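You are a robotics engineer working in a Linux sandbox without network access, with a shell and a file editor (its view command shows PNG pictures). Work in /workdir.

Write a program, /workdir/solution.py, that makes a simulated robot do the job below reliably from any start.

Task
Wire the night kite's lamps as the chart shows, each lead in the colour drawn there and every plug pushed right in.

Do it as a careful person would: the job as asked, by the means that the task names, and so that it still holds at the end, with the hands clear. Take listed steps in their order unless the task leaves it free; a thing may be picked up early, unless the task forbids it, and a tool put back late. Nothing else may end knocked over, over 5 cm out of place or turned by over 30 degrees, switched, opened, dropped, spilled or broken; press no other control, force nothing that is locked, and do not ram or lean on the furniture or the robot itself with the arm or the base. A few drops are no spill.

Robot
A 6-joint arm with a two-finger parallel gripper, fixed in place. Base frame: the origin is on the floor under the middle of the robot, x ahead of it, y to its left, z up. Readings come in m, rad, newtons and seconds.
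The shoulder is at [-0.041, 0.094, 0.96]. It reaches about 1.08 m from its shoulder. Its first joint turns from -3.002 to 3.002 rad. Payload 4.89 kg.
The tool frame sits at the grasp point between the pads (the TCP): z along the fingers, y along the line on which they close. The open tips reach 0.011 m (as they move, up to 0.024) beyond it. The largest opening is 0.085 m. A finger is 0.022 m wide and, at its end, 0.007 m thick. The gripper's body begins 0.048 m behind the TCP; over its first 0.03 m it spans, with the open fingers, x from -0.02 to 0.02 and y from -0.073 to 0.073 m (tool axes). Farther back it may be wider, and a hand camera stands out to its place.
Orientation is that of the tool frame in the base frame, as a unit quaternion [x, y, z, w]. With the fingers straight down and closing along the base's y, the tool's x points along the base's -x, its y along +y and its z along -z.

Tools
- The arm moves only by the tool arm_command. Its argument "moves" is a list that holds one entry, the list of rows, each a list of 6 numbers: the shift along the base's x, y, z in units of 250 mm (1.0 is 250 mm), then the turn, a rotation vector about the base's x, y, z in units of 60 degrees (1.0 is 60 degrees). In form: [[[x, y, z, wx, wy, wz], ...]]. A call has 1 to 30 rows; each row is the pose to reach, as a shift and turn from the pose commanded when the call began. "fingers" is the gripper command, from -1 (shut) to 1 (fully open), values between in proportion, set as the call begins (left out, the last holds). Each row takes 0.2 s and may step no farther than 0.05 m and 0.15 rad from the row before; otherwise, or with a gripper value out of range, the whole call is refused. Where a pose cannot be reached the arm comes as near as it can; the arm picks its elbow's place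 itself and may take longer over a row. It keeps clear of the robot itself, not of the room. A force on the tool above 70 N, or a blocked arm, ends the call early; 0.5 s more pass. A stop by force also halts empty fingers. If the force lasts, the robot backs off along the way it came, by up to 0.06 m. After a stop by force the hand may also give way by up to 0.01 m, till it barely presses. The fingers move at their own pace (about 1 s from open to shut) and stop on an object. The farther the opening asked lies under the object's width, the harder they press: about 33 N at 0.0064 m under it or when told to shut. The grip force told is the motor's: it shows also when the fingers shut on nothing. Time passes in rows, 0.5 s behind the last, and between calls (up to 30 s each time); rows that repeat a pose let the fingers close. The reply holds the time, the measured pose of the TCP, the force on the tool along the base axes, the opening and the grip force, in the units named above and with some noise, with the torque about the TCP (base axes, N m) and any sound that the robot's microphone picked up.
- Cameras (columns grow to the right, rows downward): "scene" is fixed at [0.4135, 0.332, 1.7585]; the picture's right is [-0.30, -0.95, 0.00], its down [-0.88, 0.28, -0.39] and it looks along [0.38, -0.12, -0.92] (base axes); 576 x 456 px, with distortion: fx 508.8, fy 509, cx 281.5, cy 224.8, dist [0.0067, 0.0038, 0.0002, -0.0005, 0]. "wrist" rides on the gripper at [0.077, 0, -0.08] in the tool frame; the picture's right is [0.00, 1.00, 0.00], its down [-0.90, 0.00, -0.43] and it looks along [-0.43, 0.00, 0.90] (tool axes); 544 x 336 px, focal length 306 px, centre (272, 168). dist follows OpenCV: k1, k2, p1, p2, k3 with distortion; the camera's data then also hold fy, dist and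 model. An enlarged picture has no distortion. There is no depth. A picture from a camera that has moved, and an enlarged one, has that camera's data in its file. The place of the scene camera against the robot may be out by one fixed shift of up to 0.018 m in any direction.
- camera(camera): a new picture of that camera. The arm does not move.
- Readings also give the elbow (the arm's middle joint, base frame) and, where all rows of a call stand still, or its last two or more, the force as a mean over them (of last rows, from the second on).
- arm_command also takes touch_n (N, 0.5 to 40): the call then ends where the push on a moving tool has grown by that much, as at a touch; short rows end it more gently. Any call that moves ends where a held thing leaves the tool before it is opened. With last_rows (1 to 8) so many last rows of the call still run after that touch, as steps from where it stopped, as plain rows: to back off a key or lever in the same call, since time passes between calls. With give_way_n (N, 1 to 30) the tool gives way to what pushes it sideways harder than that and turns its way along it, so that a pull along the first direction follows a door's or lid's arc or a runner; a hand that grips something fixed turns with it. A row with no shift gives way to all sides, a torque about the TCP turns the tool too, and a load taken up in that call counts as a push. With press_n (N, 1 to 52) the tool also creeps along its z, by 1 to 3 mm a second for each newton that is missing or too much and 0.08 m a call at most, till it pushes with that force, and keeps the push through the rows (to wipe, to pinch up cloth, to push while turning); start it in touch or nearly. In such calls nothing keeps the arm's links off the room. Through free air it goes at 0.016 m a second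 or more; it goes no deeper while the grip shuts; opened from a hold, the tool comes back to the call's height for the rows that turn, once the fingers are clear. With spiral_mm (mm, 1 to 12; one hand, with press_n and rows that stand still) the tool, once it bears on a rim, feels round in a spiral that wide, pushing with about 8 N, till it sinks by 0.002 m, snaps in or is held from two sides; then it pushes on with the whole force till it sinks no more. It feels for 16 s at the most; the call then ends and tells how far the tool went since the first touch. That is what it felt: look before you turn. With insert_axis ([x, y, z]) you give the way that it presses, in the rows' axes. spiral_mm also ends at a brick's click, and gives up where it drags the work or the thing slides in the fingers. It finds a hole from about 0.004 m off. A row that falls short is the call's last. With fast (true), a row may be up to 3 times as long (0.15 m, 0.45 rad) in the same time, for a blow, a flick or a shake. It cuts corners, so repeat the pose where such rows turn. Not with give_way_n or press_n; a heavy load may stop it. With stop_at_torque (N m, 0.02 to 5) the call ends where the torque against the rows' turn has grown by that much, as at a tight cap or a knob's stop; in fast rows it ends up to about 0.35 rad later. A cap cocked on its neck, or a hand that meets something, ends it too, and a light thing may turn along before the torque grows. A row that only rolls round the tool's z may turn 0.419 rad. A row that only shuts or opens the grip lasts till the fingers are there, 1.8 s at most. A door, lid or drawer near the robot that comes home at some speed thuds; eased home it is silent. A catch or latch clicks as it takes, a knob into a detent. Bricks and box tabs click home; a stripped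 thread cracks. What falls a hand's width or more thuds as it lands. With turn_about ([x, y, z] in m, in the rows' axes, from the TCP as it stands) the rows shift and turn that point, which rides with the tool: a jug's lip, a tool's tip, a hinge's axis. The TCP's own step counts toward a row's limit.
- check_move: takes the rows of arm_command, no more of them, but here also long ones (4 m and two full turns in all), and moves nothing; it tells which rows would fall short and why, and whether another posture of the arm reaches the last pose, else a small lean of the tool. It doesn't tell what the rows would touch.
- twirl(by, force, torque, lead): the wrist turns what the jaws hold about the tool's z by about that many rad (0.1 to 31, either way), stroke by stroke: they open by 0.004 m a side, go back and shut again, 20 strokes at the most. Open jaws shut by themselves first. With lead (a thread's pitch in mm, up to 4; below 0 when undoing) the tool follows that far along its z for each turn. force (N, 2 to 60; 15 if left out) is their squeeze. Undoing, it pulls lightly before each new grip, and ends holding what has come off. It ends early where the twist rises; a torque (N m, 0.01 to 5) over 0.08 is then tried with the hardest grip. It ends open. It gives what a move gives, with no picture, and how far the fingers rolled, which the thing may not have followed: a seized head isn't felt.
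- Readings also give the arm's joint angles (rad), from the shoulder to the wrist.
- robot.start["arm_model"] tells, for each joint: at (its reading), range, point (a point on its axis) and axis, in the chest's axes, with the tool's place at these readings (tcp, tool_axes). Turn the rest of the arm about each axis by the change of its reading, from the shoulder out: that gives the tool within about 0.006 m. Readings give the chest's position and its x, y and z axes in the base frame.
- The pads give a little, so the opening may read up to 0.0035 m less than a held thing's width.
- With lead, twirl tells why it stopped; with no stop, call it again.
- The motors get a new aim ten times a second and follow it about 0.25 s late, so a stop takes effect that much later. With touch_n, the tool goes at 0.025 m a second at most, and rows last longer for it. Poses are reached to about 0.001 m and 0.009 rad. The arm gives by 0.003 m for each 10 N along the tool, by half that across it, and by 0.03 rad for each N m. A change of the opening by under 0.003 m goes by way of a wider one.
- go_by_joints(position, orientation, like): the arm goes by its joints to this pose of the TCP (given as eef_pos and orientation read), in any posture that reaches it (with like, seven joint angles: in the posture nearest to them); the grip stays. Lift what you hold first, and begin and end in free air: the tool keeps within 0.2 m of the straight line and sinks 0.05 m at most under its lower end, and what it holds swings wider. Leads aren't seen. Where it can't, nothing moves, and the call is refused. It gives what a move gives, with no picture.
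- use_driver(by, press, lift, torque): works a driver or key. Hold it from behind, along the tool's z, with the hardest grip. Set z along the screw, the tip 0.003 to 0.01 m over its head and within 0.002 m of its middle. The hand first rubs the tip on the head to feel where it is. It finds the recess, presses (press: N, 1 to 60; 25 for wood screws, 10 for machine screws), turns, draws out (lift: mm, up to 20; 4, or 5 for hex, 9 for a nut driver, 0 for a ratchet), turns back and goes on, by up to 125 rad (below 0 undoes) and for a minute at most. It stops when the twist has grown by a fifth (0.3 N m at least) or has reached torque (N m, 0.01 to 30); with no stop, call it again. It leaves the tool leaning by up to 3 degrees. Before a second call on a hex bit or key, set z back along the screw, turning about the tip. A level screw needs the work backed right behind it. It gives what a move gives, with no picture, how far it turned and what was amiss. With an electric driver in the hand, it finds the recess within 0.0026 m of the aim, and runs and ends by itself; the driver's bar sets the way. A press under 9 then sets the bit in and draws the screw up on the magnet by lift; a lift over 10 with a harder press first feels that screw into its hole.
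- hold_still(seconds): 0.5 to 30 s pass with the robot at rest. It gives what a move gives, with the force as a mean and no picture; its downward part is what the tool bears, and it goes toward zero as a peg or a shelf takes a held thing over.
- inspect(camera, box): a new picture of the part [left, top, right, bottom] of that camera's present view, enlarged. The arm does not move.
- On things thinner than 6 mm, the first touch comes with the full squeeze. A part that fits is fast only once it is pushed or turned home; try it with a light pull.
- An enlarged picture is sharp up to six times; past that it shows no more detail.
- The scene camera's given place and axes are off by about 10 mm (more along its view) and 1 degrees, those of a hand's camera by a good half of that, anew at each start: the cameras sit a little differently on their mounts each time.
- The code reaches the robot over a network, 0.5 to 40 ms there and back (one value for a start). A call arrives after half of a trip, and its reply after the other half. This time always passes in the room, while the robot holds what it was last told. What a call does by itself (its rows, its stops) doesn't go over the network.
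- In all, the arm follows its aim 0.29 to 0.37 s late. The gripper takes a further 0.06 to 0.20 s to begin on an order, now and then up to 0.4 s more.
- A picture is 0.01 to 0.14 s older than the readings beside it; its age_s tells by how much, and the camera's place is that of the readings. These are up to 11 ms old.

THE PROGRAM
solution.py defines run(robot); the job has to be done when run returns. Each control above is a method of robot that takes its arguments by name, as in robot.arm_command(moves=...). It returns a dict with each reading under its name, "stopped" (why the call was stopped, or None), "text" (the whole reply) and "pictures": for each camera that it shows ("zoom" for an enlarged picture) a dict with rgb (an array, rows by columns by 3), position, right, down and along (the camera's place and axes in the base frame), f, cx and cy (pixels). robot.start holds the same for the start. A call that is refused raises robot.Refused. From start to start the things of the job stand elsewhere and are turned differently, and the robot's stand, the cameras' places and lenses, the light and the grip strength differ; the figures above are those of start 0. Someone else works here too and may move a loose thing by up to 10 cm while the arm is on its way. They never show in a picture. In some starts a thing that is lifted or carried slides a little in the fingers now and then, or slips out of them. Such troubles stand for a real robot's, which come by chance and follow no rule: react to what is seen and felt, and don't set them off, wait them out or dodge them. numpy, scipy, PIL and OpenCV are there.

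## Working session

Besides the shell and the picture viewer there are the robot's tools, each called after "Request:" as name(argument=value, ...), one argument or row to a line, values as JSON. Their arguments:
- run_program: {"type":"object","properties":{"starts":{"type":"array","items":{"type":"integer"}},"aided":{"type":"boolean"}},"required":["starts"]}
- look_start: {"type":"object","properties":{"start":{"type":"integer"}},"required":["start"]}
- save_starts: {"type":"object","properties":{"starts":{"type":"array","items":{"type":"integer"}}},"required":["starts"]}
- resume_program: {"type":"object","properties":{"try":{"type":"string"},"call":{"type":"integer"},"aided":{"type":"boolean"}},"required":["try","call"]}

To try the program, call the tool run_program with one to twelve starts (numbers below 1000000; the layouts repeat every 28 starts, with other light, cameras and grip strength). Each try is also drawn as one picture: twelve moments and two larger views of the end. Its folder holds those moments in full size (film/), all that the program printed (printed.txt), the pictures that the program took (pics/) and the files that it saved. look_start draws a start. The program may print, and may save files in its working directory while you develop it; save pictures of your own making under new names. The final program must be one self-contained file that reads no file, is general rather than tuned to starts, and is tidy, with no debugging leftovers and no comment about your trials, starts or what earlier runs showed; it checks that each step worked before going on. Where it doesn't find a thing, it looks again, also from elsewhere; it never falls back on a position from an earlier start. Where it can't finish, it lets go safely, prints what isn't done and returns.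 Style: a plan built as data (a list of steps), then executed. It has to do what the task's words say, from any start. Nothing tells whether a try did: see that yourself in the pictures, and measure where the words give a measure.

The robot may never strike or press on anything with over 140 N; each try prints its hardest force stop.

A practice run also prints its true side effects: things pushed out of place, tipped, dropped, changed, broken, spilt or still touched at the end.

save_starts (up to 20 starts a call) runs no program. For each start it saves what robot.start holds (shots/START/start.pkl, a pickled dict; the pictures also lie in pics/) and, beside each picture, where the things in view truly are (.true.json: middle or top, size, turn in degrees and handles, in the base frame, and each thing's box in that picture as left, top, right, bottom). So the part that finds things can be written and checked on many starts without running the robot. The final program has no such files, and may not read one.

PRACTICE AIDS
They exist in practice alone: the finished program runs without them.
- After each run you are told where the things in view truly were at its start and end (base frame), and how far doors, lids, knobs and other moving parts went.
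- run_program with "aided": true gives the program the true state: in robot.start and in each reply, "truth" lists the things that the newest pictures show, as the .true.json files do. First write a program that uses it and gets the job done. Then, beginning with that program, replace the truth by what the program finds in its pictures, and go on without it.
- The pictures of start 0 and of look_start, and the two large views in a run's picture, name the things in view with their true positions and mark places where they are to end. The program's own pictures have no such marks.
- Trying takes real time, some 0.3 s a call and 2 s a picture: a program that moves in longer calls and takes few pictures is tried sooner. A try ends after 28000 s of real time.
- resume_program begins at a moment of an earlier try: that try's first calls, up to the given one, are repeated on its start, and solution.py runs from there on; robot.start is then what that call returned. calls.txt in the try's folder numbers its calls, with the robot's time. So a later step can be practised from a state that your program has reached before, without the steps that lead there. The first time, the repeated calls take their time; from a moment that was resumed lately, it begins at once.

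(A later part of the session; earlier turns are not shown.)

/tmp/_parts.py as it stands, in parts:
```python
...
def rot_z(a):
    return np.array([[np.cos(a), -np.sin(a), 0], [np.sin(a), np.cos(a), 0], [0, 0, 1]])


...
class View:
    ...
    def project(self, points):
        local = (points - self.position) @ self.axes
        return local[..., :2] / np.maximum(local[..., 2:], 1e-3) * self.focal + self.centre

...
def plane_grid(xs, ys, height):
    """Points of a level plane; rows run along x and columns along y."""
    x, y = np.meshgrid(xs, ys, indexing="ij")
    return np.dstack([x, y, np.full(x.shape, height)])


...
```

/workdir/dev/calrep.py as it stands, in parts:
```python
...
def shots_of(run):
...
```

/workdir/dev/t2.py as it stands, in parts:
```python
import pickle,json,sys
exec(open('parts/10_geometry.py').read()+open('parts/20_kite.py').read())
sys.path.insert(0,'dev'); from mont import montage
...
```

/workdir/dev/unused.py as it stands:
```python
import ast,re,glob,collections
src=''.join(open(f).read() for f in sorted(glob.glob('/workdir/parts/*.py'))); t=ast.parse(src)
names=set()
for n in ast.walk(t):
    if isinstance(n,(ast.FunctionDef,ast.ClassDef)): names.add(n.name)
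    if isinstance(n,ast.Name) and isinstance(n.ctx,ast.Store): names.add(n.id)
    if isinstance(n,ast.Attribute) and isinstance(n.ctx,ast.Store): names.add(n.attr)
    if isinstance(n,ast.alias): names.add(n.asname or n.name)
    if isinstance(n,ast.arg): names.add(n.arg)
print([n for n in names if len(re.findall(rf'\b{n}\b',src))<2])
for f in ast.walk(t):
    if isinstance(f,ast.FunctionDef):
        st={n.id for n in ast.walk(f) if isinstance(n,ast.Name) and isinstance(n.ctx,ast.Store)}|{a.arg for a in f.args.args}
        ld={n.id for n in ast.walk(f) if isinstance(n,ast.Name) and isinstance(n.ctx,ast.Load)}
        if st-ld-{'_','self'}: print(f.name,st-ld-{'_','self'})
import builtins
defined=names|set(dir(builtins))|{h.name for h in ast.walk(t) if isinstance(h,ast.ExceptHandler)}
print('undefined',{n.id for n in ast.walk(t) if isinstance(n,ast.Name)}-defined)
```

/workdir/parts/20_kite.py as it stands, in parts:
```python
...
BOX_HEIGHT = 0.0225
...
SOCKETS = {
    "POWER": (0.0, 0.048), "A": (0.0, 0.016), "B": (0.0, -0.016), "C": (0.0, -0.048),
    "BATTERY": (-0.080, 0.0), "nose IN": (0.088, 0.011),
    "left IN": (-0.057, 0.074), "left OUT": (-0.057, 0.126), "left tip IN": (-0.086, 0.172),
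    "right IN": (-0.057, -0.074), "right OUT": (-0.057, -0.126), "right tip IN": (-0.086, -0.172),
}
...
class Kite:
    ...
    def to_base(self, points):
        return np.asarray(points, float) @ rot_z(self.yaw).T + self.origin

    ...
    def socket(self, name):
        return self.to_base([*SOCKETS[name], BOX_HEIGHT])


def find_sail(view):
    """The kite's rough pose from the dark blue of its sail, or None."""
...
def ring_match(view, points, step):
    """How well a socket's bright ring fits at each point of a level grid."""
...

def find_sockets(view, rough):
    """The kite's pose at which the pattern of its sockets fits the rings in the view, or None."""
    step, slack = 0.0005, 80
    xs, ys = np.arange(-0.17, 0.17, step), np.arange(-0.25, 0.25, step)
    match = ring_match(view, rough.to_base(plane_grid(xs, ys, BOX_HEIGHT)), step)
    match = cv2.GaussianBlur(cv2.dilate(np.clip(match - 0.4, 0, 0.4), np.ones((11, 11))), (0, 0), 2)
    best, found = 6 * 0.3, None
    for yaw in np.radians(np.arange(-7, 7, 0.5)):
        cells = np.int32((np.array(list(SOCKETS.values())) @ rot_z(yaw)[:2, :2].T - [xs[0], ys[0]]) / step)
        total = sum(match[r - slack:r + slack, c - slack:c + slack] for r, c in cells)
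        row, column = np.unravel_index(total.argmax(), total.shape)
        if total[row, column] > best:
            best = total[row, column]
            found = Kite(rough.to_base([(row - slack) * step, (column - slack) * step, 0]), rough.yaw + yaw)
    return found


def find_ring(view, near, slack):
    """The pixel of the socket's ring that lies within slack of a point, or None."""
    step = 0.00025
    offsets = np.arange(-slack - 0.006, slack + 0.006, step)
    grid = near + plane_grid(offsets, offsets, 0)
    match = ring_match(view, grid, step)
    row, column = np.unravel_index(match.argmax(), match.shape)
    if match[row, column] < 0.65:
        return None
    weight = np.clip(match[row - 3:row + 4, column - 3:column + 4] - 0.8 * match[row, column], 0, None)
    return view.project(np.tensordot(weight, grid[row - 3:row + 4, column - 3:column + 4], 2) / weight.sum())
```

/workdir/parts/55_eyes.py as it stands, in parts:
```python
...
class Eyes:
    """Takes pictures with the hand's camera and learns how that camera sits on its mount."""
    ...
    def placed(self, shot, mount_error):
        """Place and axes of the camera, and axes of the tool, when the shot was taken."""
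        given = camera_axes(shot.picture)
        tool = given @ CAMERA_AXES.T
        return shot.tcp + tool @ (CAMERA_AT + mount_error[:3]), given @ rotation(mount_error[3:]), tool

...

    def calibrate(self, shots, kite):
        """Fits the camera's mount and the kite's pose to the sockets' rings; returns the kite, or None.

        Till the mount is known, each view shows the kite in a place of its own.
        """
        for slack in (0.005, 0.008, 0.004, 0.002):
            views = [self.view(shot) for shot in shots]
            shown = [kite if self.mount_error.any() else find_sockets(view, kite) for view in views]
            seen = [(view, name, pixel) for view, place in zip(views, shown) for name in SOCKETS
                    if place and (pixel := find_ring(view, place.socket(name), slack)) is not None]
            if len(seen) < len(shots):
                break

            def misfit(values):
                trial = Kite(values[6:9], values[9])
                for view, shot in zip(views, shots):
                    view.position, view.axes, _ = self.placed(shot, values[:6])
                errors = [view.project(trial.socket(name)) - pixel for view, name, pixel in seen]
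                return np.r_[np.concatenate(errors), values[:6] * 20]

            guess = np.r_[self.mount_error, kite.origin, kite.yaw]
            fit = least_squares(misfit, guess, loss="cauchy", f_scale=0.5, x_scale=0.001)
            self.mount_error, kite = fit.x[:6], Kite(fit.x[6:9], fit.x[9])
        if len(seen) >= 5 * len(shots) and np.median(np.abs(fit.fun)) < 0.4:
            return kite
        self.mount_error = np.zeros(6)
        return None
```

```bash
cd /workdir; python3 - <<'P'
p='parts/55_eyes.py'; s=open(p).read()
a=s.index('    def calibrate(')
s=s[:a]+'''    def calibrate(self, shots, kite):
        """Fits the camera's mount and the kite's pose to the sockets' rings; returns the kite, or None.

        At first each view shows the kite in a place of its own; in the end nearly all must agree.
        """
        for first_round, slack, tolerance in [(True, 0.005, 10), (False, 0.005, 1), (False, 0.002, 0.5)]:
            views = [self.view(shot) for shot in shots]
            shown = [find_sockets(view, kite) if first_round else kite for view in views]
            seen = [(view, name, pixel) for view, place in zip(views, shown) for name in SOCKETS
                    if place and (pixel := find_ring(view, place.socket(name), slack)) is not None]
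            if not seen:
                break

            def misfit(values):
                trial = Kite(values[6:9], values[9])
                for view, shot in zip(views, shots):
                    view.position, view.axes, _ = self.placed(shot, values[:6])
                errors = [view.project(trial.socket(name)) - pixel for view, name, pixel in seen]
                return np.r_[np.concatenate(errors), values[:6] * 20]

            guess = np.r_[self.mount_error, kite.origin, kite.yaw]
            fit = least_squares(misfit, guess, loss="cauchy", f_scale=tolerance, x_scale=0.001)
            self.mount_error, kite = fit.x[:6], Kite(fit.x[6:9], fit.x[9])
        agreeing = sum(rings >= 3 for rings in Counter(view for view, _, _ in seen).values())
        if agreeing > 0.7 * len(shots) and np.median(np.abs(fit.fun)) < 0.4:
            return kite
        self.mount_error = np.zeros(6)
        return None
'''
open(p,'w').write(s)
p='parts/20_kite.py'; s=open(p).read()
a=s.index('def find_sockets('); b=s.index('def find_ring(')
s=s[:a]+'''def find_sockets(view, rough):
    """The kite's pose at which the pattern of its sockets fits the rings in the view, or None."""
    step, slack = 0.0005, 80
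    xs, ys = np.arange(-0.17, 0.17, step), np.arange(-0.25, 0.25, step)
    best, found = 6 * 0.3, None
    for rise in (0, -0.012, 0.012, -0.024, 0.024):
        match = ring_match(view, rough.to_base(plane_grid(xs, ys, BOX_HEIGHT + rise)), step)
        match = cv2.GaussianBlur(cv2.dilate(np.clip(match - 0.4, 0, 0.4), np.ones((11, 11))), (0, 0), 2)
        for yaw in np.radians(np.arange(-7, 7, 0.5)):
            cells = np.int32((np.array(list(SOCKETS.values())) @ rot_z(yaw)[:2, :2].T - [xs[0], ys[0]]) / step)
            total = sum(match[r - slack:r + slack, c - slack:c + slack] for r, c in cells)
            row, column = np.unravel_index(total.argmax(), total.shape)
            if total[row, column] > best:
                best = total[row, column]
                found = Kite(rough.to_base([(row - slack) * step, (column - slack) * step, rise]), rough.yaw + yaw)
    return found


'''+s[b:]
open(p,'w').write(s)
P
pkill -f calstress; cat > /tmp/t.py <<'P'
exec(open('/workdir/dev/calrep.py').read().split("if __name__")[0])
shots=shots_of('039_start184'); e=Eyes.__new__(Eyes); e.mount_error,e.gains=np.zeros(6),np.ones(3); v=e.view(shots[0])
t=time.time(); r=find_sail(v); print('sail',time.time()-t); t=time.time(); k=find_sockets(v,r); print('sockets',time.time()-t,k); t=time.time(); print(e.calibrate(shots,k),time.time()-t)
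P
OMP_NUM_THREADS=1 python /tmp/t.py
OMP_NUM_THREADS=1 OPENBLAS_NUM_THREADS=1 python dev/calstress.py > /tmp/cs.txt 2>&1; cat /tmp/cs.txt
```

```text
sail 1.782742977142334
sockets 1.5030736923217773 Kite(origin=array([0.6925, 0.2905, 0.74  ]), yaw=np.float64(0.0))
Kite(origin=array([0.6804, 0.2809, 0.7395]), yaw=np.float64(-0.00033001887471873447)) 14.934484243392944
Still running in the background as job /tmp/bash_jobs.1000/eeba51a1fdcf (pid 12664).
```

```bash
cd /workdir; cat /tmp/cs.txt; cat /tmp/bash_jobs.1000/eeba51a1fdcf/stdout | tail -20; cat /tmp/bash_jobs.1000/eeba51a1fdcf/stderr | tail
```

```text
172 5mm 1.0deg ok ok ok ok
173 7mm 0.6deg ok ok ok ok
174 5mm 0.6deg ok ok ok ok
175 7mm 0.6deg ok ok ok ok
176 0mm 1.0deg ok ok ok ok
177 11mm 0.6deg ok ok ok ok
178 9mm 0.5deg ok ok ok ok
179 1mm 0.2deg ok ok ok ok
180 8mm 0.5deg ok ok ok ok
181 6mm 0.5deg ok ok ok ok
182 7mm 0.4deg ok ok ok ok
183 6mm 0.6deg ok ok ok ok
184 12mm 0.7deg ok ok ok ok
185 4mm 0.2deg ok ok ok ok
186 13mm 0.3deg ok ok ok ok
187 7mm 0.4deg ok ok ok ok
188 12mm 0.6deg ok ok ok ok
189 6mm 0.6deg ok ok ok ok
190 16mm 0.3deg ok ok ok ok
191 2mm 0.4deg ok ok ok ok
192 2mm 0.5deg ok ok ok ok
193 3mm 0.3deg ok ok ok ok
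194 7mm 0.4deg ok ok ok ok
195 1mm 0.3deg ok ok ok ok
176 0mm 1.0deg ok ok ok ok
177 11mm 0.6deg ok ok ok ok
178 9mm 0.5deg ok ok ok ok
179 1mm 0.2deg ok ok ok ok
180 8mm 0.5deg ok ok ok ok
181 6mm 0.5deg ok ok ok ok
182 7mm 0.4deg ok ok ok ok
183 6mm 0.6deg ok ok ok ok
184 12mm 0.7deg ok ok ok ok
185 4mm 0.2deg ok ok ok ok
186 13mm 0.3deg ok ok ok ok
187 7mm 0.4deg ok ok ok ok
188 12mm 0.6deg ok ok ok ok
189 6mm 0.6deg ok ok ok ok
190 16mm 0.3deg ok ok ok ok
191 2mm 0.4deg ok ok ok ok
192 2mm 0.5deg ok ok ok ok
193 3mm 0.3deg ok ok ok ok
194 7mm 0.4deg ok ok ok ok
195 1mm 0.3deg ok ok ok ok
```

```bash
cd /workdir; cat parts/55_eyes.py; cat dev/calstress.py
```

```text
# ---------------------------------------------------------------- the hand's camera

def looking_at(target, distance, yaw, slant, over_fingers=0.0):
    """The tool pose whose camera sees the target from that far, slanting from straight down.

    The target shows at an angle over the picture's middle, away from the fingers.
    """
    axes = hand(yaw, np.arcsin(0.43) - slant - over_fingers)
    sight = CAMERA_AXES @ [0, -np.sin(over_fingers), np.cos(over_fingers)]
    return target - axes @ (CAMERA_AT + distance * sight), axes


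def viewpoints(obstacles, target, distance, opening, yaws=range(-150, 181, 30), slants=(5, 20, 35, 50)):
    """Free poses from which the camera sees the target, each with its cost."""
    poses = [looking_at(target, distance, *np.radians(angles), 0.15) for angles in product(yaws, slants)]
    return [(cost, pose) for pose in poses if (cost := obstacles.cost(pose, opening)) < 4]


def effort(start, end):
    return np.abs(joints_for(*end, strict=False) - joints_for(*start, strict=False)).max()


def sight_on(plug, camera):
    """From which side of its length a camera sees the plug, and how nearly end on."""
    back, normal = unit(camera - plug.centre), plug.normal()
    return np.arctan2(back @ np.cross(plug.axis, normal), back @ normal), abs(back @ plug.axis)


def camera_place(pose):
    return pose[0] + pose[1] @ CAMERA_AT


def stereo_pair(obstacles, plug, start, opening):
    """Two poses that see a plug from either side of its length."""
    options = []
    for cost, pose in viewpoints(obstacles, plug.centre, 0.25, opening):
        side, end_on = sight_on(plug, camera_place(pose))
        steep = unit(camera_place(pose) - plug.centre)[2]
        options.append((cost + 4 * ramp(end_on, 0.4, 0.9) + 2 * ramp(steep, 0.8, 0.5), side, joints_for(*pose), pose))
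    if not options:
        raise Trouble("the camera can't be brought to a plug")
    pair = min(product(options, repeat=2), key=lambda two: (
        two[0][0] + two[1][0] + 10 * ramp(abs(wrap(two[0][1] - two[1][1])), 0.9, 0)
        + np.abs(two[0][2] - two[1][2]).max() / 3))
    return sorted((option[3] for option in pair), key=lambda pose: effort(start, pose))


def well_seen(plug, views):
    """Whether two views pin the plug down."""
    (first, first_end_on), (second, second_end_on) = (sight_on(plug, view.position) for view in views)
    whole = all(view.sees(np.array([[plug.at(-0.03), plug.at(0.025)]])).all() for view in views)
    return whole and abs(wrap(first - second)) > 0.5 and max(first_end_on, second_end_on) < 0.8


@dataclass
class Shot:
    picture: dict
    tcp: np.ndarray
    opening: float


class Eyes:
    """Takes pictures with the hand's camera and learns how that camera sits on its mount."""

    def __init__(self, robot, arm):
        self.robot, self.arm = robot, arm
        self.mount_error, self.gains = np.zeros(6), np.ones(3)
        self.lens = self.view(self.shoot())

    def shoot(self, box=None):
        if box is None:
            picture = self.robot.camera(camera="wrist")["pictures"]["wrist"]
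        else:
            picture = self.robot.inspect(camera="wrist", box=[int(edge) for edge in box])["pictures"]["zoom"]
        return Shot(picture, self.arm.pose[0], self.arm.opening)

    def placed(self, shot, mount_error):
        """Place and axes of the camera, and axes of the tool, when the shot was taken."""
        given = camera_axes(shot.picture)
        tool = given @ CAMERA_AXES.T
        return shot.tcp + tool @ (CAMERA_AT + mount_error[:3]), given @ rotation(mount_error[3:]), tool

    def view(self, shot):
        position, axes, tool = self.placed(shot, self.mount_error)
        view = View(shot.picture, position, axes)
        view.gains = self.gains
        for corners in finger_blocks(shot.opening):
            outline = view.project(shot.tcp + corners.reshape(-1, 3) @ tool.T)
            cv2.fillConvexPoly(view.hidden, cv2.convexHull(np.int32(np.clip(outline, -9999, 9999))), 1)
        view.hidden = cv2.dilate(view.hidden, np.ones((int(view.focal[0] / 120) * 2 + 1,) * 2))
        return view

    def before_lens(self, point):
        position, axes = self.arm.pose
        return ((point - position) @ axes - CAMERA_AT - self.mount_error[:3]) @ CAMERA_AXES

    def has_in_view(self, point):
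        local = self.before_lens(point)
        return (np.abs(local[:2]) + 0.025 < local[2] * self.lens.size / 2 / self.lens.focal).all()

    def look(self, at, span):
        """An enlarged view that shows span metres of the picture's height round a point."""
        local = self.before_lens(at)
        half = self.lens.size / 2 * np.clip(self.lens.focal[0] * span / local[2] / self.lens.size[1], 1 / 6, 1)
        middle = np.clip(local[:2] / local[2] * self.lens.focal + self.lens.centre, half, self.lens.size - half)
        return self.view(self.shoot([*(middle - half), *(middle + half)]))

    def look_wide(self):
        """The whole view at twice the size, put together from four enlarged ones."""
        width, height = self.lens.size // 2
        shots = [[self.shoot([x, y, x + width, y + height]) for x in (0, width)] for y in (0, height)]
        rgb = np.vstack([np.hstack([shot.picture["rgb"] for shot in row]) for row in shots])
        return self.view(Shot({**shots[0][0].picture, "rgb": rgb}, shots[0][0].tcp, shots[0][0].opening))

    def calibrate(self, shots, kite):
        """Fits the camera's mount and the kite's pose to the sockets' rings; returns the kite, or None.

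        At first each view shows the kite in a place of its own; in the end nearly all must agree.
        """
        for first_round, slack, tolerance in [(True, 0.005, 10), (False, 0.005, 1), (False, 0.002, 0.5)]:
            views = [self.view(shot) for shot in shots]
            shown = [find_sockets(view, kite) if first_round else kite for view in views]
            seen = [(view, name, pixel) for view, place in zip(views, shown) for name in SOCKETS
                    if place and (pixel := find_ring(view, place.socket(name), slack)) is not None]
            if not seen:
                break

            def misfit(values):
                trial = Kite(values[6:9], values[9])
                for view, shot in zip(views, shots):
                    view.position, view.axes, _ = self.placed(shot, values[:6])
                errors = [view.project(trial.socket(name)) - pixel for view, name, pixel in seen]
                return np.r_[np.concatenate(errors), values[:6] * 20]

            guess = np.r_[self.mount_error, kite.origin, kite.yaw]
            fit = least_squares(misfit, guess, loss="cauchy", f_scale=tolerance, x_scale=0.001)
            self.mount_error, kite = fit.x[:6], Kite(fit.x[6:9], fit.x[9])
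        agreeing = sum(rings >= 3 for rings in Counter(view for view, _, _ in seen).values())
        if agreeing > 0.7 * len(shots) and np.median(np.abs(fit.fun)) < 0.4:
            return kite
        self.mount_error = np.zeros(6)
        return None
exec(open('/workdir/dev/calrep.py').read().split("if __name__")[0])
cv2.setNumThreads(1)
def trial(run):
    shots=shots_of(run); e=Eyes.__new__(Eyes); e.mount_error,e.gains=np.zeros(6),np.ones(3)
    v=e.view(shots[0]); ref=e.calibrate(shots,find_sockets(v,find_sail(v))); true=e.mount_error.copy()
    out=[run[-3:],'%.0fmm %.1fdeg'%(np.linalg.norm(true[:3])*1000,np.degrees(np.linalg.norm(true[3:])))]; g=np.random.default_rng(int(run[-3:]))
    for size in [(14,1.5),(20,2),(20,2),(25,1.5)]:
        off=true+np.r_[unit(g.normal(size=3))*size[0]/1000,unit(g.normal(size=3))*np.radians(size[1])]; e.mount_error=np.zeros(6); e.placed=lambda s,m,off=off: Eyes.placed(e,s,m+off)
        v=e.view(shots[0]); r=find_sail(v); k=r and find_sockets(v,r)
        if k is None: out.append('sockets'); continue
        k=e.calibrate(shots,k); out.append('none' if k is None else 'ok' if np.linalg.norm(k.origin-ref.origin)<.0004 else 'WRONG%.1f'%(np.linalg.norm(k.origin-ref.origin)*1000))
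    return ' '.join(out)
if __name__=='__main__':
    from multiprocessing import Pool
    for l in Pool(2).imap(trial,[os.path.basename(r) for b in ('038','039') for r in sorted(glob.glob(f'/workdir/runs/{b}_start*'))]): print(l,flush=True)
```

```bash
cd /workdir; cat parts/20_kite.py
```

```text
# ---------------------------------------------------------------- the kite (x to its nose, y to its left)

USUAL_TABLE_HEIGHT = 0.74
BOX_HEIGHT = 0.0225
RING_RADIUS = 0.0035
SAIL = np.array([[0.165, 0.0], [-0.117, 0.245], [-0.117, -0.245]])
SOCKETS = {
    "POWER": (0.0, 0.048), "A": (0.0, 0.016), "B": (0.0, -0.016), "C": (0.0, -0.048),
    "BATTERY": (-0.080, 0.0), "nose IN": (0.088, 0.011),
    "left IN": (-0.057, 0.074), "left OUT": (-0.057, 0.126), "left tip IN": (-0.086, 0.172),
    "right IN": (-0.057, -0.074), "right OUT": (-0.057, -0.126), "right tip IN": (-0.086, -0.172),
}
BOXES = [(-0.024, 0.016, -0.064, 0.064), (-0.102, -0.066, -0.036, 0.036), (0.068, 0.100, -0.024, 0.024),
         (-0.077, -0.045, 0.061, 0.139), (-0.077, -0.045, -0.139, -0.061),
         (-0.106, -0.074, 0.159, 0.207), (-0.106, -0.074, -0.207, -0.159)]
LAMPS = [(-0.061, 0.100), (-0.061, -0.100), (-0.090, 0.194), (-0.090, -0.194), (0.084, -0.011)]
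LAMP_RADIUS = 0.0095
CLAMPS = [((0.022, 0.119 * side), (0.043, 0.142 * side)) for side in (1, -1)]


@dataclass
class Kite:
    origin: np.ndarray
    yaw: float

    @property
    def table(self):
        return self.origin[2]

    def to_base(self, points):
        return np.asarray(points, float) @ rot_z(self.yaw).T + self.origin

    def to_kite(self, points):
        return (np.asarray(points, float) - self.origin) @ rot_z(self.yaw)

    def socket(self, name):
        return self.to_base([*SOCKETS[name], BOX_HEIGHT])


def find_sail(view):
    """The kite's rough pose from the dark blue of its sail, or None."""
    step, half = 0.004, 70
    xs, ys = np.arange(0.0, 1.4, step), np.arange(-0.7, 1.1, step)
    rgb = view.rgb.astype(np.float32) + 4
    blue = (rgb[..., 2] > 1.7 * rgb[..., 0]) & (rgb[..., 2] > 1.45 * rgb[..., 1])
    wood = (rgb[..., 0] > 1.4 * rgb[..., 2]) & (rgb[..., 1] > 1.1 * rgb[..., 2])
    votes = view.sample(blue.astype(np.float32) - wood, plane_grid(xs, ys, USUAL_TABLE_HEIGHT))
    best, found = 0.3, None
    for yaw in np.radians(np.arange(-180, 180, 3)):
        corners = SAIL @ rot_z(yaw)[:2, :2].T / step + half
        inside = cv2.fillPoly(np.zeros((2 * half + 1,) * 2, np.float32), [np.int32(corners[:, ::-1] * 16)], 1, shift=4)
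        rim = cv2.dilate(inside, np.ones((7, 7))) - inside
        match = cv2.filter2D(votes, -1, (inside - rim) / (inside + rim).sum(), borderType=cv2.BORDER_CONSTANT)
        row, column = np.unravel_index(match.argmax(), match.shape)
        if match[row, column] > best:
            best, found = match[row, column], Kite(np.array([xs[row], ys[column], USUAL_TABLE_HEIGHT]), yaw)
    return found


def ring_match(view, points, step):
    """How well a socket's bright ring fits at each point of a level grid."""
    offsets = np.arange(-round(0.006 / step), round(0.006 / step) + 1) * step
    ring = np.exp(-((np.hypot(*np.meshgrid(offsets, offsets)) - RING_RADIUS) / 0.0008) ** 2).astype(np.float32)
    grey = view.sample(view.rgb.astype(np.float32).mean(2), points)
    grey += np.random.default_rng(0).normal(0, 1, grey.shape).astype(np.float32)
    match = np.pad(cv2.matchTemplate(grey, ring, cv2.TM_CCOEFF_NORMED), len(offsets) // 2)
    return match * view.sees(points)


def find_sockets(view, rough):
    """The kite's pose at which the pattern of its sockets fits the rings in the view, or None."""
    step, slack = 0.0005, 80
    xs, ys = np.arange(-0.17, 0.17, step), np.arange(-0.25, 0.25, step)
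    best, found = 6 * 0.3, None
    for rise in (0, -0.012, 0.012, -0.024, 0.024):
        match = ring_match(view, rough.to_base(plane_grid(xs, ys, BOX_HEIGHT + rise)), step)
        match = cv2.GaussianBlur(cv2.dilate(np.clip(match - 0.4, 0, 0.4), np.ones((11, 11))), (0, 0), 2)
        for yaw in np.radians(np.arange(-7, 7, 0.5)):
            cells = np.int32((np.array(list(SOCKETS.values())) @ rot_z(yaw)[:2, :2].T - [xs[0], ys[0]]) / step)
            total = sum(match[r - slack:r + slack, c - slack:c + slack] for r, c in cells)
            row, column = np.unravel_index(total.argmax(), total.shape)
            if total[row, column] > best:
                best = total[row, column]
                found = Kite(rough.to_base([(row - slack) * step, (column - slack) * step, rise]), rough.yaw + yaw)
    return found


def find_ring(view, near, slack):
    """The pixel of the socket's ring that lies within slack of a point, or None."""
    step = 0.00025
    offsets = np.arange(-slack - 0.006, slack + 0.006, step)
    grid = near + plane_grid(offsets, offsets, 0)
    match = ring_match(view, grid, step)
    row, column = np.unravel_index(match.argmax(), match.shape)
    if match[row, column] < 0.65:
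        return None
    weight = np.clip(match[row - 3:row + 4, column - 3:column + 4] - 0.8 * match[row, column], 0, None)
    return view.project(np.tensordot(weight, grid[row - 3:row + 4, column - 3:column + 4], 2) / weight.sum())
```

```bash
cd /workdir; cat dev/build.sh; dev/build.sh; python3 dev/unused.py; awk 'length>120' solution.py; wc solution.py; diff parts_old/final_v4.py solution.py
```

```text
#!/bin/bash
# build.sh            -> final;   build.sh dev ["OPT.update(...)"] -> with debug wrapper
cd /workdir; cat parts/*.py > solution.py
if [ "$1" = dev ]; then python3 - "$2" <<'P'
import sys
open('solution.py','a').write(open('dev/debug.py').read().replace('#OPT#',sys.argv[1]))
P
fi
python3 -m py_compile solution.py && wc -l solution.py
1923 solution.py
[]
undefined set()
 1923 10832 93044 solution.py
309,310d308
<     match = ring_match(view, rough.to_base(plane_grid(xs, ys, BOX_HEIGHT)), step)
<     match = cv2.GaussianBlur(cv2.dilate(np.clip(match - 0.4, 0, 0.4), np.ones((11, 11))), (0, 0), 2)
312,318c310,319
<     for yaw in np.radians(np.arange(-7, 7, 0.5)):
<         cells = np.int32((np.array(list(SOCKETS.values())) @ rot_z(yaw)[:2, :2].T - [xs[0], ys[0]]) / step)
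<         total = sum(match[r - slack:r + slack, c - slack:c + slack] for r, c in cells)
<         row, column = np.unravel_index(total.argmax(), total.shape)
<         if total[row, column] > best:
<             best = total[row, column]
<             found = Kite(rough.to_base([(row - slack) * step, (column - slack) * step, 0]), rough.yaw + yaw)
---
>     for rise in (0, -0.012, 0.012, -0.024, 0.024):
>         match = ring_match(view, rough.to_base(plane_grid(xs, ys, BOX_HEIGHT + rise)), step)
>         match = cv2.GaussianBlur(cv2.dilate(np.clip(match - 0.4, 0, 0.4), np.ones((11, 11))), (0, 0), 2)
>         for yaw in np.radians(np.arange(-7, 7, 0.5)):
>             cells = np.int32((np.array(list(SOCKETS.values())) @ rot_z(yaw)[:2, :2].T - [xs[0], ys[0]]) / step)
>             total = sum(match[r - slack:r + slack, c - slack:c + slack] for r, c in cells)
>             row, column = np.unravel_index(total.argmax(), total.shape)
>             if total[row, column] > best:
>                 best = total[row, column]
>                 found = Kite(rough.to_base([(row - slack) * step, (column - slack) * step, rise]), rough.yaw + yaw)
1322,1323c1323,1327
<         """Fits the camera's mount and the kite's pose to the sockets' rings; returns the kite, or None."""
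<         for slack in (0.012, 0.004, 0.002):
---
>         """Fits the camera's mount and the kite's pose to the sockets' rings; returns the kite, or None.
> 
>         At first each view shows the kite in a place of its own; in the end nearly all must agree.
>         """
>         for first_round, slack, tolerance in [(True, 0.005, 10), (False, 0.005, 1), (False, 0.002, 0.5)]:
1325,1328c1329,1333
<             seen = [(view, name, pixel) for view, name in product(views, SOCKETS)
<                     if (pixel := find_ring(view, kite.socket(name), slack)) is not None]
<             if len(seen) < 5 * len(shots):
<                 return None
---
>             shown = [find_sockets(view, kite) if first_round else kite for view in views]
>             seen = [(view, name, pixel) for view, place in zip(views, shown) for name in SOCKETS
>                     if place and (pixel := find_ring(view, place.socket(name), slack)) is not None]
>             if not seen:
>                 break
1338c1343
<             fit = least_squares(misfit, guess, loss="cauchy", f_scale=0.5, x_scale=0.001)
---
>             fit = least_squares(misfit, guess, loss="cauchy", f_scale=tolerance, x_scale=0.001)
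1340c1345,1349
<         return kite if np.median(np.abs(fit.fun)) < 0.4 else None
---
>         agreeing = sum(rings >= 3 for rings in Counter(view for view, _, _ in seen).values())
>         if agreeing > 0.7 * len(shots) and np.median(np.abs(fit.fun)) < 0.4:
>             return kite
>         self.mount_error = np.zeros(6)
>         return None
```

```bash
cd /workdir; cat parts/60_worker.py | head -420
```

```text
# ---------------------------------------------------------------- getting about and finding things

KITE_VIEWS = [(-0.12, 110, 45), (0.12, 70, 45), (0.12, 0, 15), (0, 0, 45),
              (-0.12, 0, 15), (-0.12, -70, 45), (0.12, -110, 45)]


class Scout:
    """Moves the hand round what is known to be there, and looks."""

    def __init__(self, robot):
        self.robot = robot
        self.arm = Arm(robot)
        self.eyes = Eyes(robot, self.arm)
        self.world, self.held, self.least_opening, self.tried_spots = None, None, 0.0, []

    def move(self, rows, opening=None, **options):
        stopped = self.arm.follow(rows, opening, **options)
        if self.held and (self.arm.opening < self.least_opening or "left the tool" in str(stopped)):
            raise Trouble("the lead slipped in the fingers")
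        if stopped:
            raise Trouble(f"the arm stopped: {stopped}")

    def travel(self, goal, opening=None, rest=2, load=NO_LOAD, **style):
        if self.world is None:
            rows = rows_along(swept(self.arm.aim, goal))
        else:
            widest = max(self.arm.opening, opening or 0)
            rows = route(self.world.obstacles(), self.arm.aim, goal, widest, load, **style)
        self.move(rows + [goal] * rest, opening)

    def view_from_afar(self, target, distance, slants, yaw=0.0, opening=None, over_fingers=0.0):
        """Takes the camera to the first pose within reach; tells whether there was one."""
        for slant in slants:
            pose = looking_at(target, distance, yaw, np.radians(slant), over_fingers)
            if joints_for(*pose) is not None:
                self.travel(pose, opening)
                return True
        return False

    def find_kite(self):
        scene = self.robot.camera(camera="scene")["pictures"]["scene"]
        rough = find_sail(View(scene, scene["position"], camera_axes(scene)))
        around = [USUAL_TABLE_HEIGHT * UP + 0.7 * heading(angle) for angle in np.radians([20, -25, 65, 0, 45])]
        for target in ([rough.origin] if rough else []) + around:
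            if self.view_from_afar(target, 0.5, range(15, 50, 5), opening=FULL_OPENING):
                rough = find_sail(self.eyes.view(self.eyes.shoot()))
                kite = rough and self.measure_kite(rough)
                if kite:
                    self.world = World(kite)
                    return
        raise Trouble("the kite was not found")

    def measure_kite(self, rough):
        """The kite's exact pose, or None; only views from far apart tell it from the camera's own errors."""
        if not self.view_from_afar(rough.to_base([0, 0, 0.02]), 0.33, range(10, 40, 5), rough.yaw):
            return None
        shots = [self.eyes.shoot()]
        view = self.eyes.view(shots[0])
        self.eyes.gains = white_balance(view)
        kite = find_sockets(view, find_sail(view) or rough)
        if kite is None:
            return None
        for side, yaw, slant in KITE_VIEWS:
            target = kite.to_base([-0.05, side, 0.02])
            if self.view_from_afar(target, 0.24, [slant, slant + 10], kite.yaw + np.radians(yaw)):
                shots.append(self.eyes.shoot())
        return self.eyes.calibrate(shots, kite)

    def study_chart(self):
        kite = self.world.kite
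        for side, distance in [(0, 0.5), (0, 0.42), (0.15, 0.55), (-0.15, 0.55)]:
            if self.view_from_afar(kite.to_base([0.27, side, 0.17]), distance, (62, 55, 48), kite.yaw):
                chart = find_chart(self.eyes.view(self.eyes.shoot()), kite)
                leads = chart and read_chart(self.eyes.look(chart.drawn([-0.01, 0]), 0.27), chart)
                if leads:
                    self.world.chart = np.float32(chart.height_at(self.world.grid))
                    return leads
        raise Trouble("the chart could not be read")

    def survey(self, colour, aside=0.0):
        """Looks over the whole table, notes the loose leads, and returns what may be loose plugs of one colour."""
        world, kite = self.world, self.world.kite
        if not self.view_from_afar(kite.to_base([0.06, aside, 0]), 0.62, range(5, 50, 5), kite.yaw, 0, 0.08):
            return []
        view = self.eyes.look_wide()
        world.note_table(view)
        world.note_leads([view])
        grid = kite.to_base(plane_grid(np.arange(-0.25, 0.5, 0.001), np.arange(-0.66, 0.66, 0.001), PLUG_RADIUS))
        ground = cv2.erode(np.uint8(world.table | (cv2.dilate(world.fittings, disc(3)) > 0)), disc(3))
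        found = [search_plug([view], colour, blob) for blob in blobs(view, colour, grid) if ground[world.cell(blob)]]
        found = [fit_plug([view], plug, LYING_FLAT) for plug in found if plug.match > 0.4]
        for plug in found:
            plug.match -= 0.25 * world.has_lookalike(view, plug.centre)
        return distinct(found, least=0.42)

    def doubt(self, plug):
        """What speaks against a plug seen from afar: a poor fit, and earlier tries at that place."""
        tries = sum(flat_distance(plug.centre, spot) < 0.01 for spot in self.tried_spots)
        return 100 * ramp(plug.match, 0.72, 0.45) + 45 * tries

    def search(self, colour, wanted):
        """Surveys the table from one place after another, till a wanted plug shows clearly."""
        found = []
        for aside in (0, -0.25, 0.25):
            found += filter(wanted, self.survey(colour, aside))
            if any(self.doubt(plug) < 50 for plug in found):
                break
        if not found:
            raise Trouble(f"no loose {colour} plug was found")
        return distinct(found, least=0)

    def look_from_two_sides(self, plug, span):
        views = []
        for pose in stereo_pair(self.world.obstacles(), plug, self.arm.aim, 0.025):
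            self.travel(pose, 0.025)
            views.append(self.eyes.look(plug.centre, span))
        self.world.note_leads(views)
        return views

    def look_closely(self, rough, radius, wanted=lambda plug: True):
        """The loose plug of that colour near a rough place, measured from two sides."""
        self.tried_spots.append(rough.centre)
        for _ in range(3):
            views = self.look_from_two_sides(rough, min(0.08 + 1.3 * radius, 0.17))
            found = list(filter(wanted, self.plugs_near(views, rough, radius)))
            if not found:
                raise Trouble(f"the {rough.colour} plug is not where it was expected")
            plug = min(found, key=lambda plug: flat_distance(plug.centre, rough.centre) - 0.01 * plug.axis @ rough.axis)
            as_expected = np.linalg.norm(plug.centre - rough.centre) < 0.006 and plug.axis @ rough.axis > 0.95
            if as_expected or well_seen(plug, views):
                break
            rough, radius = plug, 0.03
        return self.settled(views, plug)

    def plugs_near(self, views, rough, radius):
        world, found = self.world, []
        offsets = np.arange(-radius - 0.03, radius + 0.03, 0.001)
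        grid = np.r_[rough.centre[:2], world.kite.table + PLUG_RADIUS] + plane_grid(offsets, offsets, 0)
        rises, tilts = np.arange(0, 0.06, 0.003), np.radians([0, 25, -25, -50, -75])
        for order in (views, views[::-1]):
            for blob in blobs(order[0], rough.colour, grid):
                plug = search_plug(order, rough.colour, blob, rises, tilts)
                is_new = all(np.linalg.norm(plug.centre - other.centre) > 0.01 for other in found)
                if plug.match > 0.55 and world.may_lie(plug) and is_new:
                    found.append(fit_plug(views, plug, [FREE] * 5))
        return [plug for plug in distinct(found)
                if world.may_lie(plug) and flat_distance(plug.centre, rough.centre) < radius]

    def settled(self, views, plug):
        """A plug that seems to lie flat on the bare table is fitted again as lying so."""
        level = self.world.kite.table + PLUG_RADIUS
        on_kite = self.world.fittings[self.world.cell(plug.centre)] > 0
        if plug.centre[2] - level > 0.0015 or abs(plug.axis[2]) > 0.12 or on_kite:
            return plug
        flat = Plug(plug.colour, np.r_[plug.centre[:2], level], heading(bearing(plug.axis)))
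        return fit_plug(views, flat, LYING_FLAT)

    def seat_from_here(self, socket):
        """How far the socket's plug stands proud: endless if the socket is empty, None if it can't be seen."""
        spot = self.world.kite.socket(socket)
        back = camera_place(self.arm.pose) - spot
        if np.linalg.norm(back) > 0.34 or unit(back)[2] > 0.8 or not self.eyes.has_in_view(spot):
            return None
        view = self.eyes.look(spot + 0.005 * UP, 0.07)
        rise, clearness = foot_height(view, spot)
        if clearness > 0.2 and -0.002 < rise < PLUG_HALF - BODY_HALF:
            return rise
        return np.inf if find_ring(view, spot, 0.001) is not None else None

    def look_at_seat(self, socket):
        """The same from two sides, and from a third unless both find the plug right in."""
        spot, rises = self.world.kite.socket(socket), []
        poses = viewpoints(self.world.obstacles(), spot, 0.25, self.arm.opening, slants=(42, 55))

        def side(pose):
            return bearing(camera_place(pose) - spot)

        while True:
            rise = self.seat_from_here(socket)
            rises += [] if rise is None else [rise]
            apart = np.radians(20 if rise is None else 50)
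            poses = [(cost, pose) for cost, pose in poses if abs(wrap(side(pose) - side(self.arm.aim))) > apart]
            if not poses or len(rises) == 3 or (len(rises) == 2 and max(rises) < PROUD):
                return median_low(rises) if rises else None
            self.travel(min(poses, key=lambda option: option[0] + effort(self.arm.aim, option[1]))[1])


# ---------------------------------------------------------------- handling the leads

class Worker(Scout):
    def __init__(self, robot):
        super().__init__(robot)
        self.way_back, self.anchor, self.lying = [], None, []
        self.seat_yaws, self.landings, self.mishaps = defaultdict(list), defaultdict(list), Counter()
        self.rises = {}

    def pick(self, plug, grasp):
        """Takes a last look from close by, and grasps the plug if it has stayed where it was."""
        self.travel(backed_off(grasp.pose), grasp.opening)
        view = self.eyes.look(plug.centre, 0.07)
        above = UP if abs(plug.axis[2]) < 0.75 else unit(view.position - plug.centre)
        again = fit_plug([view], plug, LYING_FLAT, above)
        shift = again.centre - plug.centre
        if again.match < 0.6 or np.linalg.norm(shift) > 0.004 or again.axis @ plug.axis < 0.98:
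            raise Trouble(f"the {plug.colour} plug is not as it was seen before")
        self.go_in(shifted(grasp.pose, shift))
        self.shut(shifted(grasp.pose, shift), grasp.held)

    def go_in(self, pose):
        """Goes from the stand-off to the grasp, gently at the end."""
        self.arm.line_to(backed_off(pose, 0.015), 0.4)
        self.arm.line_to(pose, 0.1, rest=1, touch_n=6)
        if np.linalg.norm(self.arm.pose[0] - pose[0]) > 0.0035:
            raise Trouble("the fingers met something on their way to a lead")

    def shut(self, pose, held, openings=ON_PLUG):
        """Shuts the fingers, and makes sure that what they hold is as thick as it should be."""
        self.rises = {}
        self.arm.set_opening(0)
        if not openings[0] < self.arm.opening < openings[1]:
            raise Trouble(f"the grasp missed: the fingers shut to {self.arm.opening * 1000:.1f} mm")
        held = held.placed(pose).in_frame(self.arm.pose)
        self.held = Plug(held.colour, held.centre * [1, 0, 1], unit(held.axis * [1, 0, 1]))
        self.least_opening, self.way_back = openings[0], [pose]

    def hoist(self):
        """Lifts the held plug till its lead hangs free."""
        start, level = self.arm.aim, self.world.kite.table + LEAD_SPAN[self.held.colour] + 0.08
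        clear = raised(start, start[0][2] + 0.04)
        goal = raised((start[0], aligning(start[1][:, 2], -UP) @ start[1]), level)
        if start[0][2] < level - 0.05:
            rows = rows_along(straight(start, clear), 0.3) + rows_along(swept(clear, goal), 0.6, smooth=True)
            self.move(rows, touch_n=TUG)

    def lay(self, rows):
        """Carries the hanging lead to the first of the rows, and lays it out along them."""
        if not rows:
            raise Trouble(f"there is no room to lay the {self.held.colour} lead down")
        self.travel(rows[0], rest=0, load=hanging_points(self.held, rows[0][1]), pace=0.8, smooth=True)
        self.move(rows[:1] * 5 + rows[1:] + rows[-1:])

    def push_down(self, socket, yaw):
        """Lowers the held plug along the socket's axis till it bears."""
        seated = self.world.seated(socket, self.held.colour)
        pose = seat_pose(self.held, seated, yaw)
        over = self.held.placed(self.arm.aim).centre[2] - seated.centre[2]
        self.arm.follow([shifted(pose, rise * UP) for rise in np.arange(over - 0.002, -0.011, -0.002)], touch_n=14)

    def push_home(self, socket, yaw):
        """Pushes the held plug into the socket under it till it snaps, feeling round for the hole if need be."""
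        self.seat_yaws[socket].append(yaw)
        self.push_down(socket, yaw)
        if "snap" not in self.arm.heard:
            self.arm.follow([self.arm.aim] * 3, press_n=18, spiral_mm=8, insert_axis=[0, 0, -1])
        if "snap" not in self.arm.heard:
            raise Trouble(f"the plug did not go into {socket}")
        self.world.plugged[socket] = self.held.colour

    def let_go(self, opening=RELEASE_OPENING):
        self.held, self.anchor = None, None
        self.arm.set_opening(opening)
        obstacles, ways = self.world.obstacles(), [backed_off(self.arm.aim, distance) for distance in (0.1, 0.08, 0.06)]
        clear = next((pose for pose in ways if np.isfinite(obstacles.cost(pose, opening))), backed_off(self.arm.aim))
        self.arm.line_to(clear, 0.3, rest=1)

    def find_trailing(self, anchor):
        """The free plug of the lead that is plugged into the anchor; it may have rolled a long way."""
        expected = self.world.trailing[anchor]

        def wanted(plug):
            return self.world.may_trail(anchor, plug) and not lies_among(plug, self.lying, 0.012)

        if self.mishaps[anchor] == 1:
            with suppress(Trouble):
                return self.look_closely(expected, 0.1, wanted)
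        rough = min(self.search(expected.colour, wanted),
                    key=lambda plug: self.doubt(plug) + 50 * flat_distance(plug.centre, expected.centre))
        return self.look_closely(rough, 0.06, wanted)

    def choose_loose_plug(self, colour):
        """The plug by which a loose lead is best picked up."""
        world = self.world
        plugs = self.search(colour, lambda plug: not lies_among(plug, world.trailing.values(), 0.04))
        self.lying, best, limit = [plug for plug in plugs if plug.match > 0.6], None, np.inf
        for plug in plugs:
            cost = self.doubt(plug) + 20 * (not world.lies_free(plug, plugs))
            if cost < limit:
                grasp, fits = choose_any_grasp(world.obstacles(plug), plug)
                cost += grasp.cost + 15 * (not fits) if grasp else 50
            if cost < limit:
                best, limit = plug, cost
        return best

    def note_taken(self, plug):
        lead = self.world.lead_of(plug)
        self.world.forget(plug.colour, lead)
        self.lying = [other for other in self.lying if not lead[self.world.cell(other.centre)]]

    def pick_cable(self, colour):
        """Picks a loose lead up by its cable; the fingers feel for the table before they shut."""
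        world = self.world
        self.survey(colour)
        spot, grasp = choose_cable_grasp(world, [spot for spot in world.cable_spots(colour) if self.doubt(spot) == 0])
        self.tried_spots.append(spot.centre)
        self.look_from_two_sides(spot, 0.13)
        if still_there := [near for near in world.cable_spots(colour) if lies_among(near, [spot], 0.04)]:
            spot, grasp = choose_cable_grasp(world, still_there)
            self.travel(backed_off(grasp.pose), grasp.opening)
            self.go_in(grasp.pose)
            self.arm.line_to(shifted(grasp.pose, -0.006 * UP), 0.015, touch_n=3)
        else:
            self.catch_cable(spot, grasp.pose)
        self.shut(grasp.pose, grasp.held, ON_CABLE)
        self.note_taken(spot)

    def catch_cable(self, spot, pose):
        """For a lead that keeps rolling about: hovers with wide fingers, and sets them round it as it passes."""
        if np.isinf(self.world.obstacles().cost(pose, CATCH_OPENING)):
            raise Trouble("there is no room to catch the cable")
        self.travel(backed_off(pose, 0.04), CATCH_OPENING)
        between_fingers = spot.centre + np.linspace(-0.3, 0.3, 37)[None, :, None] * CATCH_OPENING * pose[1][:, 1]
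        for _ in range(60):
            view = self.eyes.look(spot.centre, 0.1)
            if view.sample(colour_map(view, spot.colour), between_fingers).max() > 0.5:
                self.move([pose])
                return
            time.sleep(0.2)
        raise Trouble(f"the {spot.colour} cable is not where it was expected")

    def take_loose_lead(self, colour):
        """Picks up a loose lead as it must be held for plugging in; first lays it out elsewhere if need be."""
        self.mishaps[colour] += 1
        if self.mishaps[colour] % 3 == 0:
            self.pick_cable(colour)
            self.put_aside()
        for _ in range(3):
            plug = self.look_closely(self.choose_loose_plug(colour), 0.025)
            grasp, fits = choose_any_grasp(self.world.obstacles(plug), plug)
            if grasp:
                self.pick(plug, grasp)
                self.note_taken(plug)
            else:
                self.pick_cable(colour)
            if fits:
                del self.mishaps[colour]
                return
            self.put_aside()
        raise Trouble(f"the {colour} lead did not come to lie within reach")

    def put_aside(self):
        """Lays the held lead out on a free part of the table."""
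        self.hoist()
        self.lay(choose_strip(self.world, self.held, self.arm.aim))
        self.let_go(0.03)

    def grasp_standing(self, socket, rise=0.0):
        """Grasps a plug that stands in a socket, from the side it was put in from if that is still free."""
        plug = self.world.seated(socket, self.world.plugged[socket])
        plug.centre += rise * UP
        held = usual_grasp(Plug(plug.colour, np.zeros(3), heading(0)))[1]
        costs = seat_costs(self.world.obstacles(left_out=socket), held, plug)
        cost, yaw = choose_yaw({yaw: cost + 8 * self.mishaps[socket, yaw] for yaw, cost in costs.items()},
                               self.seat_yaws[socket][-1])
        if np.isinf(cost):
            raise Trouble(f"the plug in {socket} can't be grasped")
        self.mishaps[socket, yaw] += 1
        pose = seat_pose(held, plug, yaw)
        self.travel(backed_off(pose, 0.07), RELEASE_OPENING)
        self.go_in(pose)
        try:
            self.shut(pose, held)
        finally:
            if self.arm.opening < ON_CABLE[0]:
                self.world.note_pulled_out(socket)
        return yaw

    def draw_out(self, socket, rise=0.0):
        """Draws a plug out of its socket again, and keeps hold of it."""
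        self.grasp_standing(socket, rise)
        self.world.note_pulled_out(socket)
        self.arm.line_to(shifted(self.arm.aim, HOVER * UP), 0.05)
        self.arm.heard_pop = False

    def take_lead_back(self, anchor):
        """Takes a lead of which only one plug is in by that plug, to begin with it again."""
        self.draw_out(anchor)
        del self.mishaps[anchor]
        reach = flat_distance(self.world.grid, self.arm.aim[0]) < LEAD_SPAN[self.held.colour]
        self.world.forget(self.held.colour, reach)

    def plug_first_end(self, ends):
        """Puts the held plug into one of the sockets, laying its lead down on the way."""
        self.hoist()
        layout = choose_layout(self.world, self.held, ends, self.landings[ends])
        self.lay(layout and layout.rows)
        self.landings[ends].append(layout.trailing.centre)
        self.push_home(layout.first, layout.yaw)
        self.world.trailing[layout.first] = layout.trailing
        self.let_go()

    def plug_second_end(self, colour, anchor, socket):
        """Takes the plug that trails from the anchor's lead and puts it into the socket."""
        world = self.world
        self.mishaps[anchor] += 1
        plug = world.trailing[anchor] = self.find_trailing(anchor)
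        obstacles = world.obstacles(plug)
        grasp = choose_onward_grasp(obstacles, world, anchor, socket, plug)
        if grasp is None:
            self.mishaps[anchor] += 1
            raise Trouble(f"the {colour} lead's second plug can't be grasped")
        self.pick(plug, grasp)
        world.forget(colour, world.lead_of(plug))
        self.swing_home(obstacles, anchor, socket)

    def swing_home(self, obstacles, anchor, socket):
        """Takes the held plug round its anchor and into the socket, from a side not tried there before."""
        world, self.anchor = self.world, anchor
        costs = {yaw: cost + 10 * any(abs(yaw - tried) < 0.7 for tried in self.seat_yaws[socket])
```

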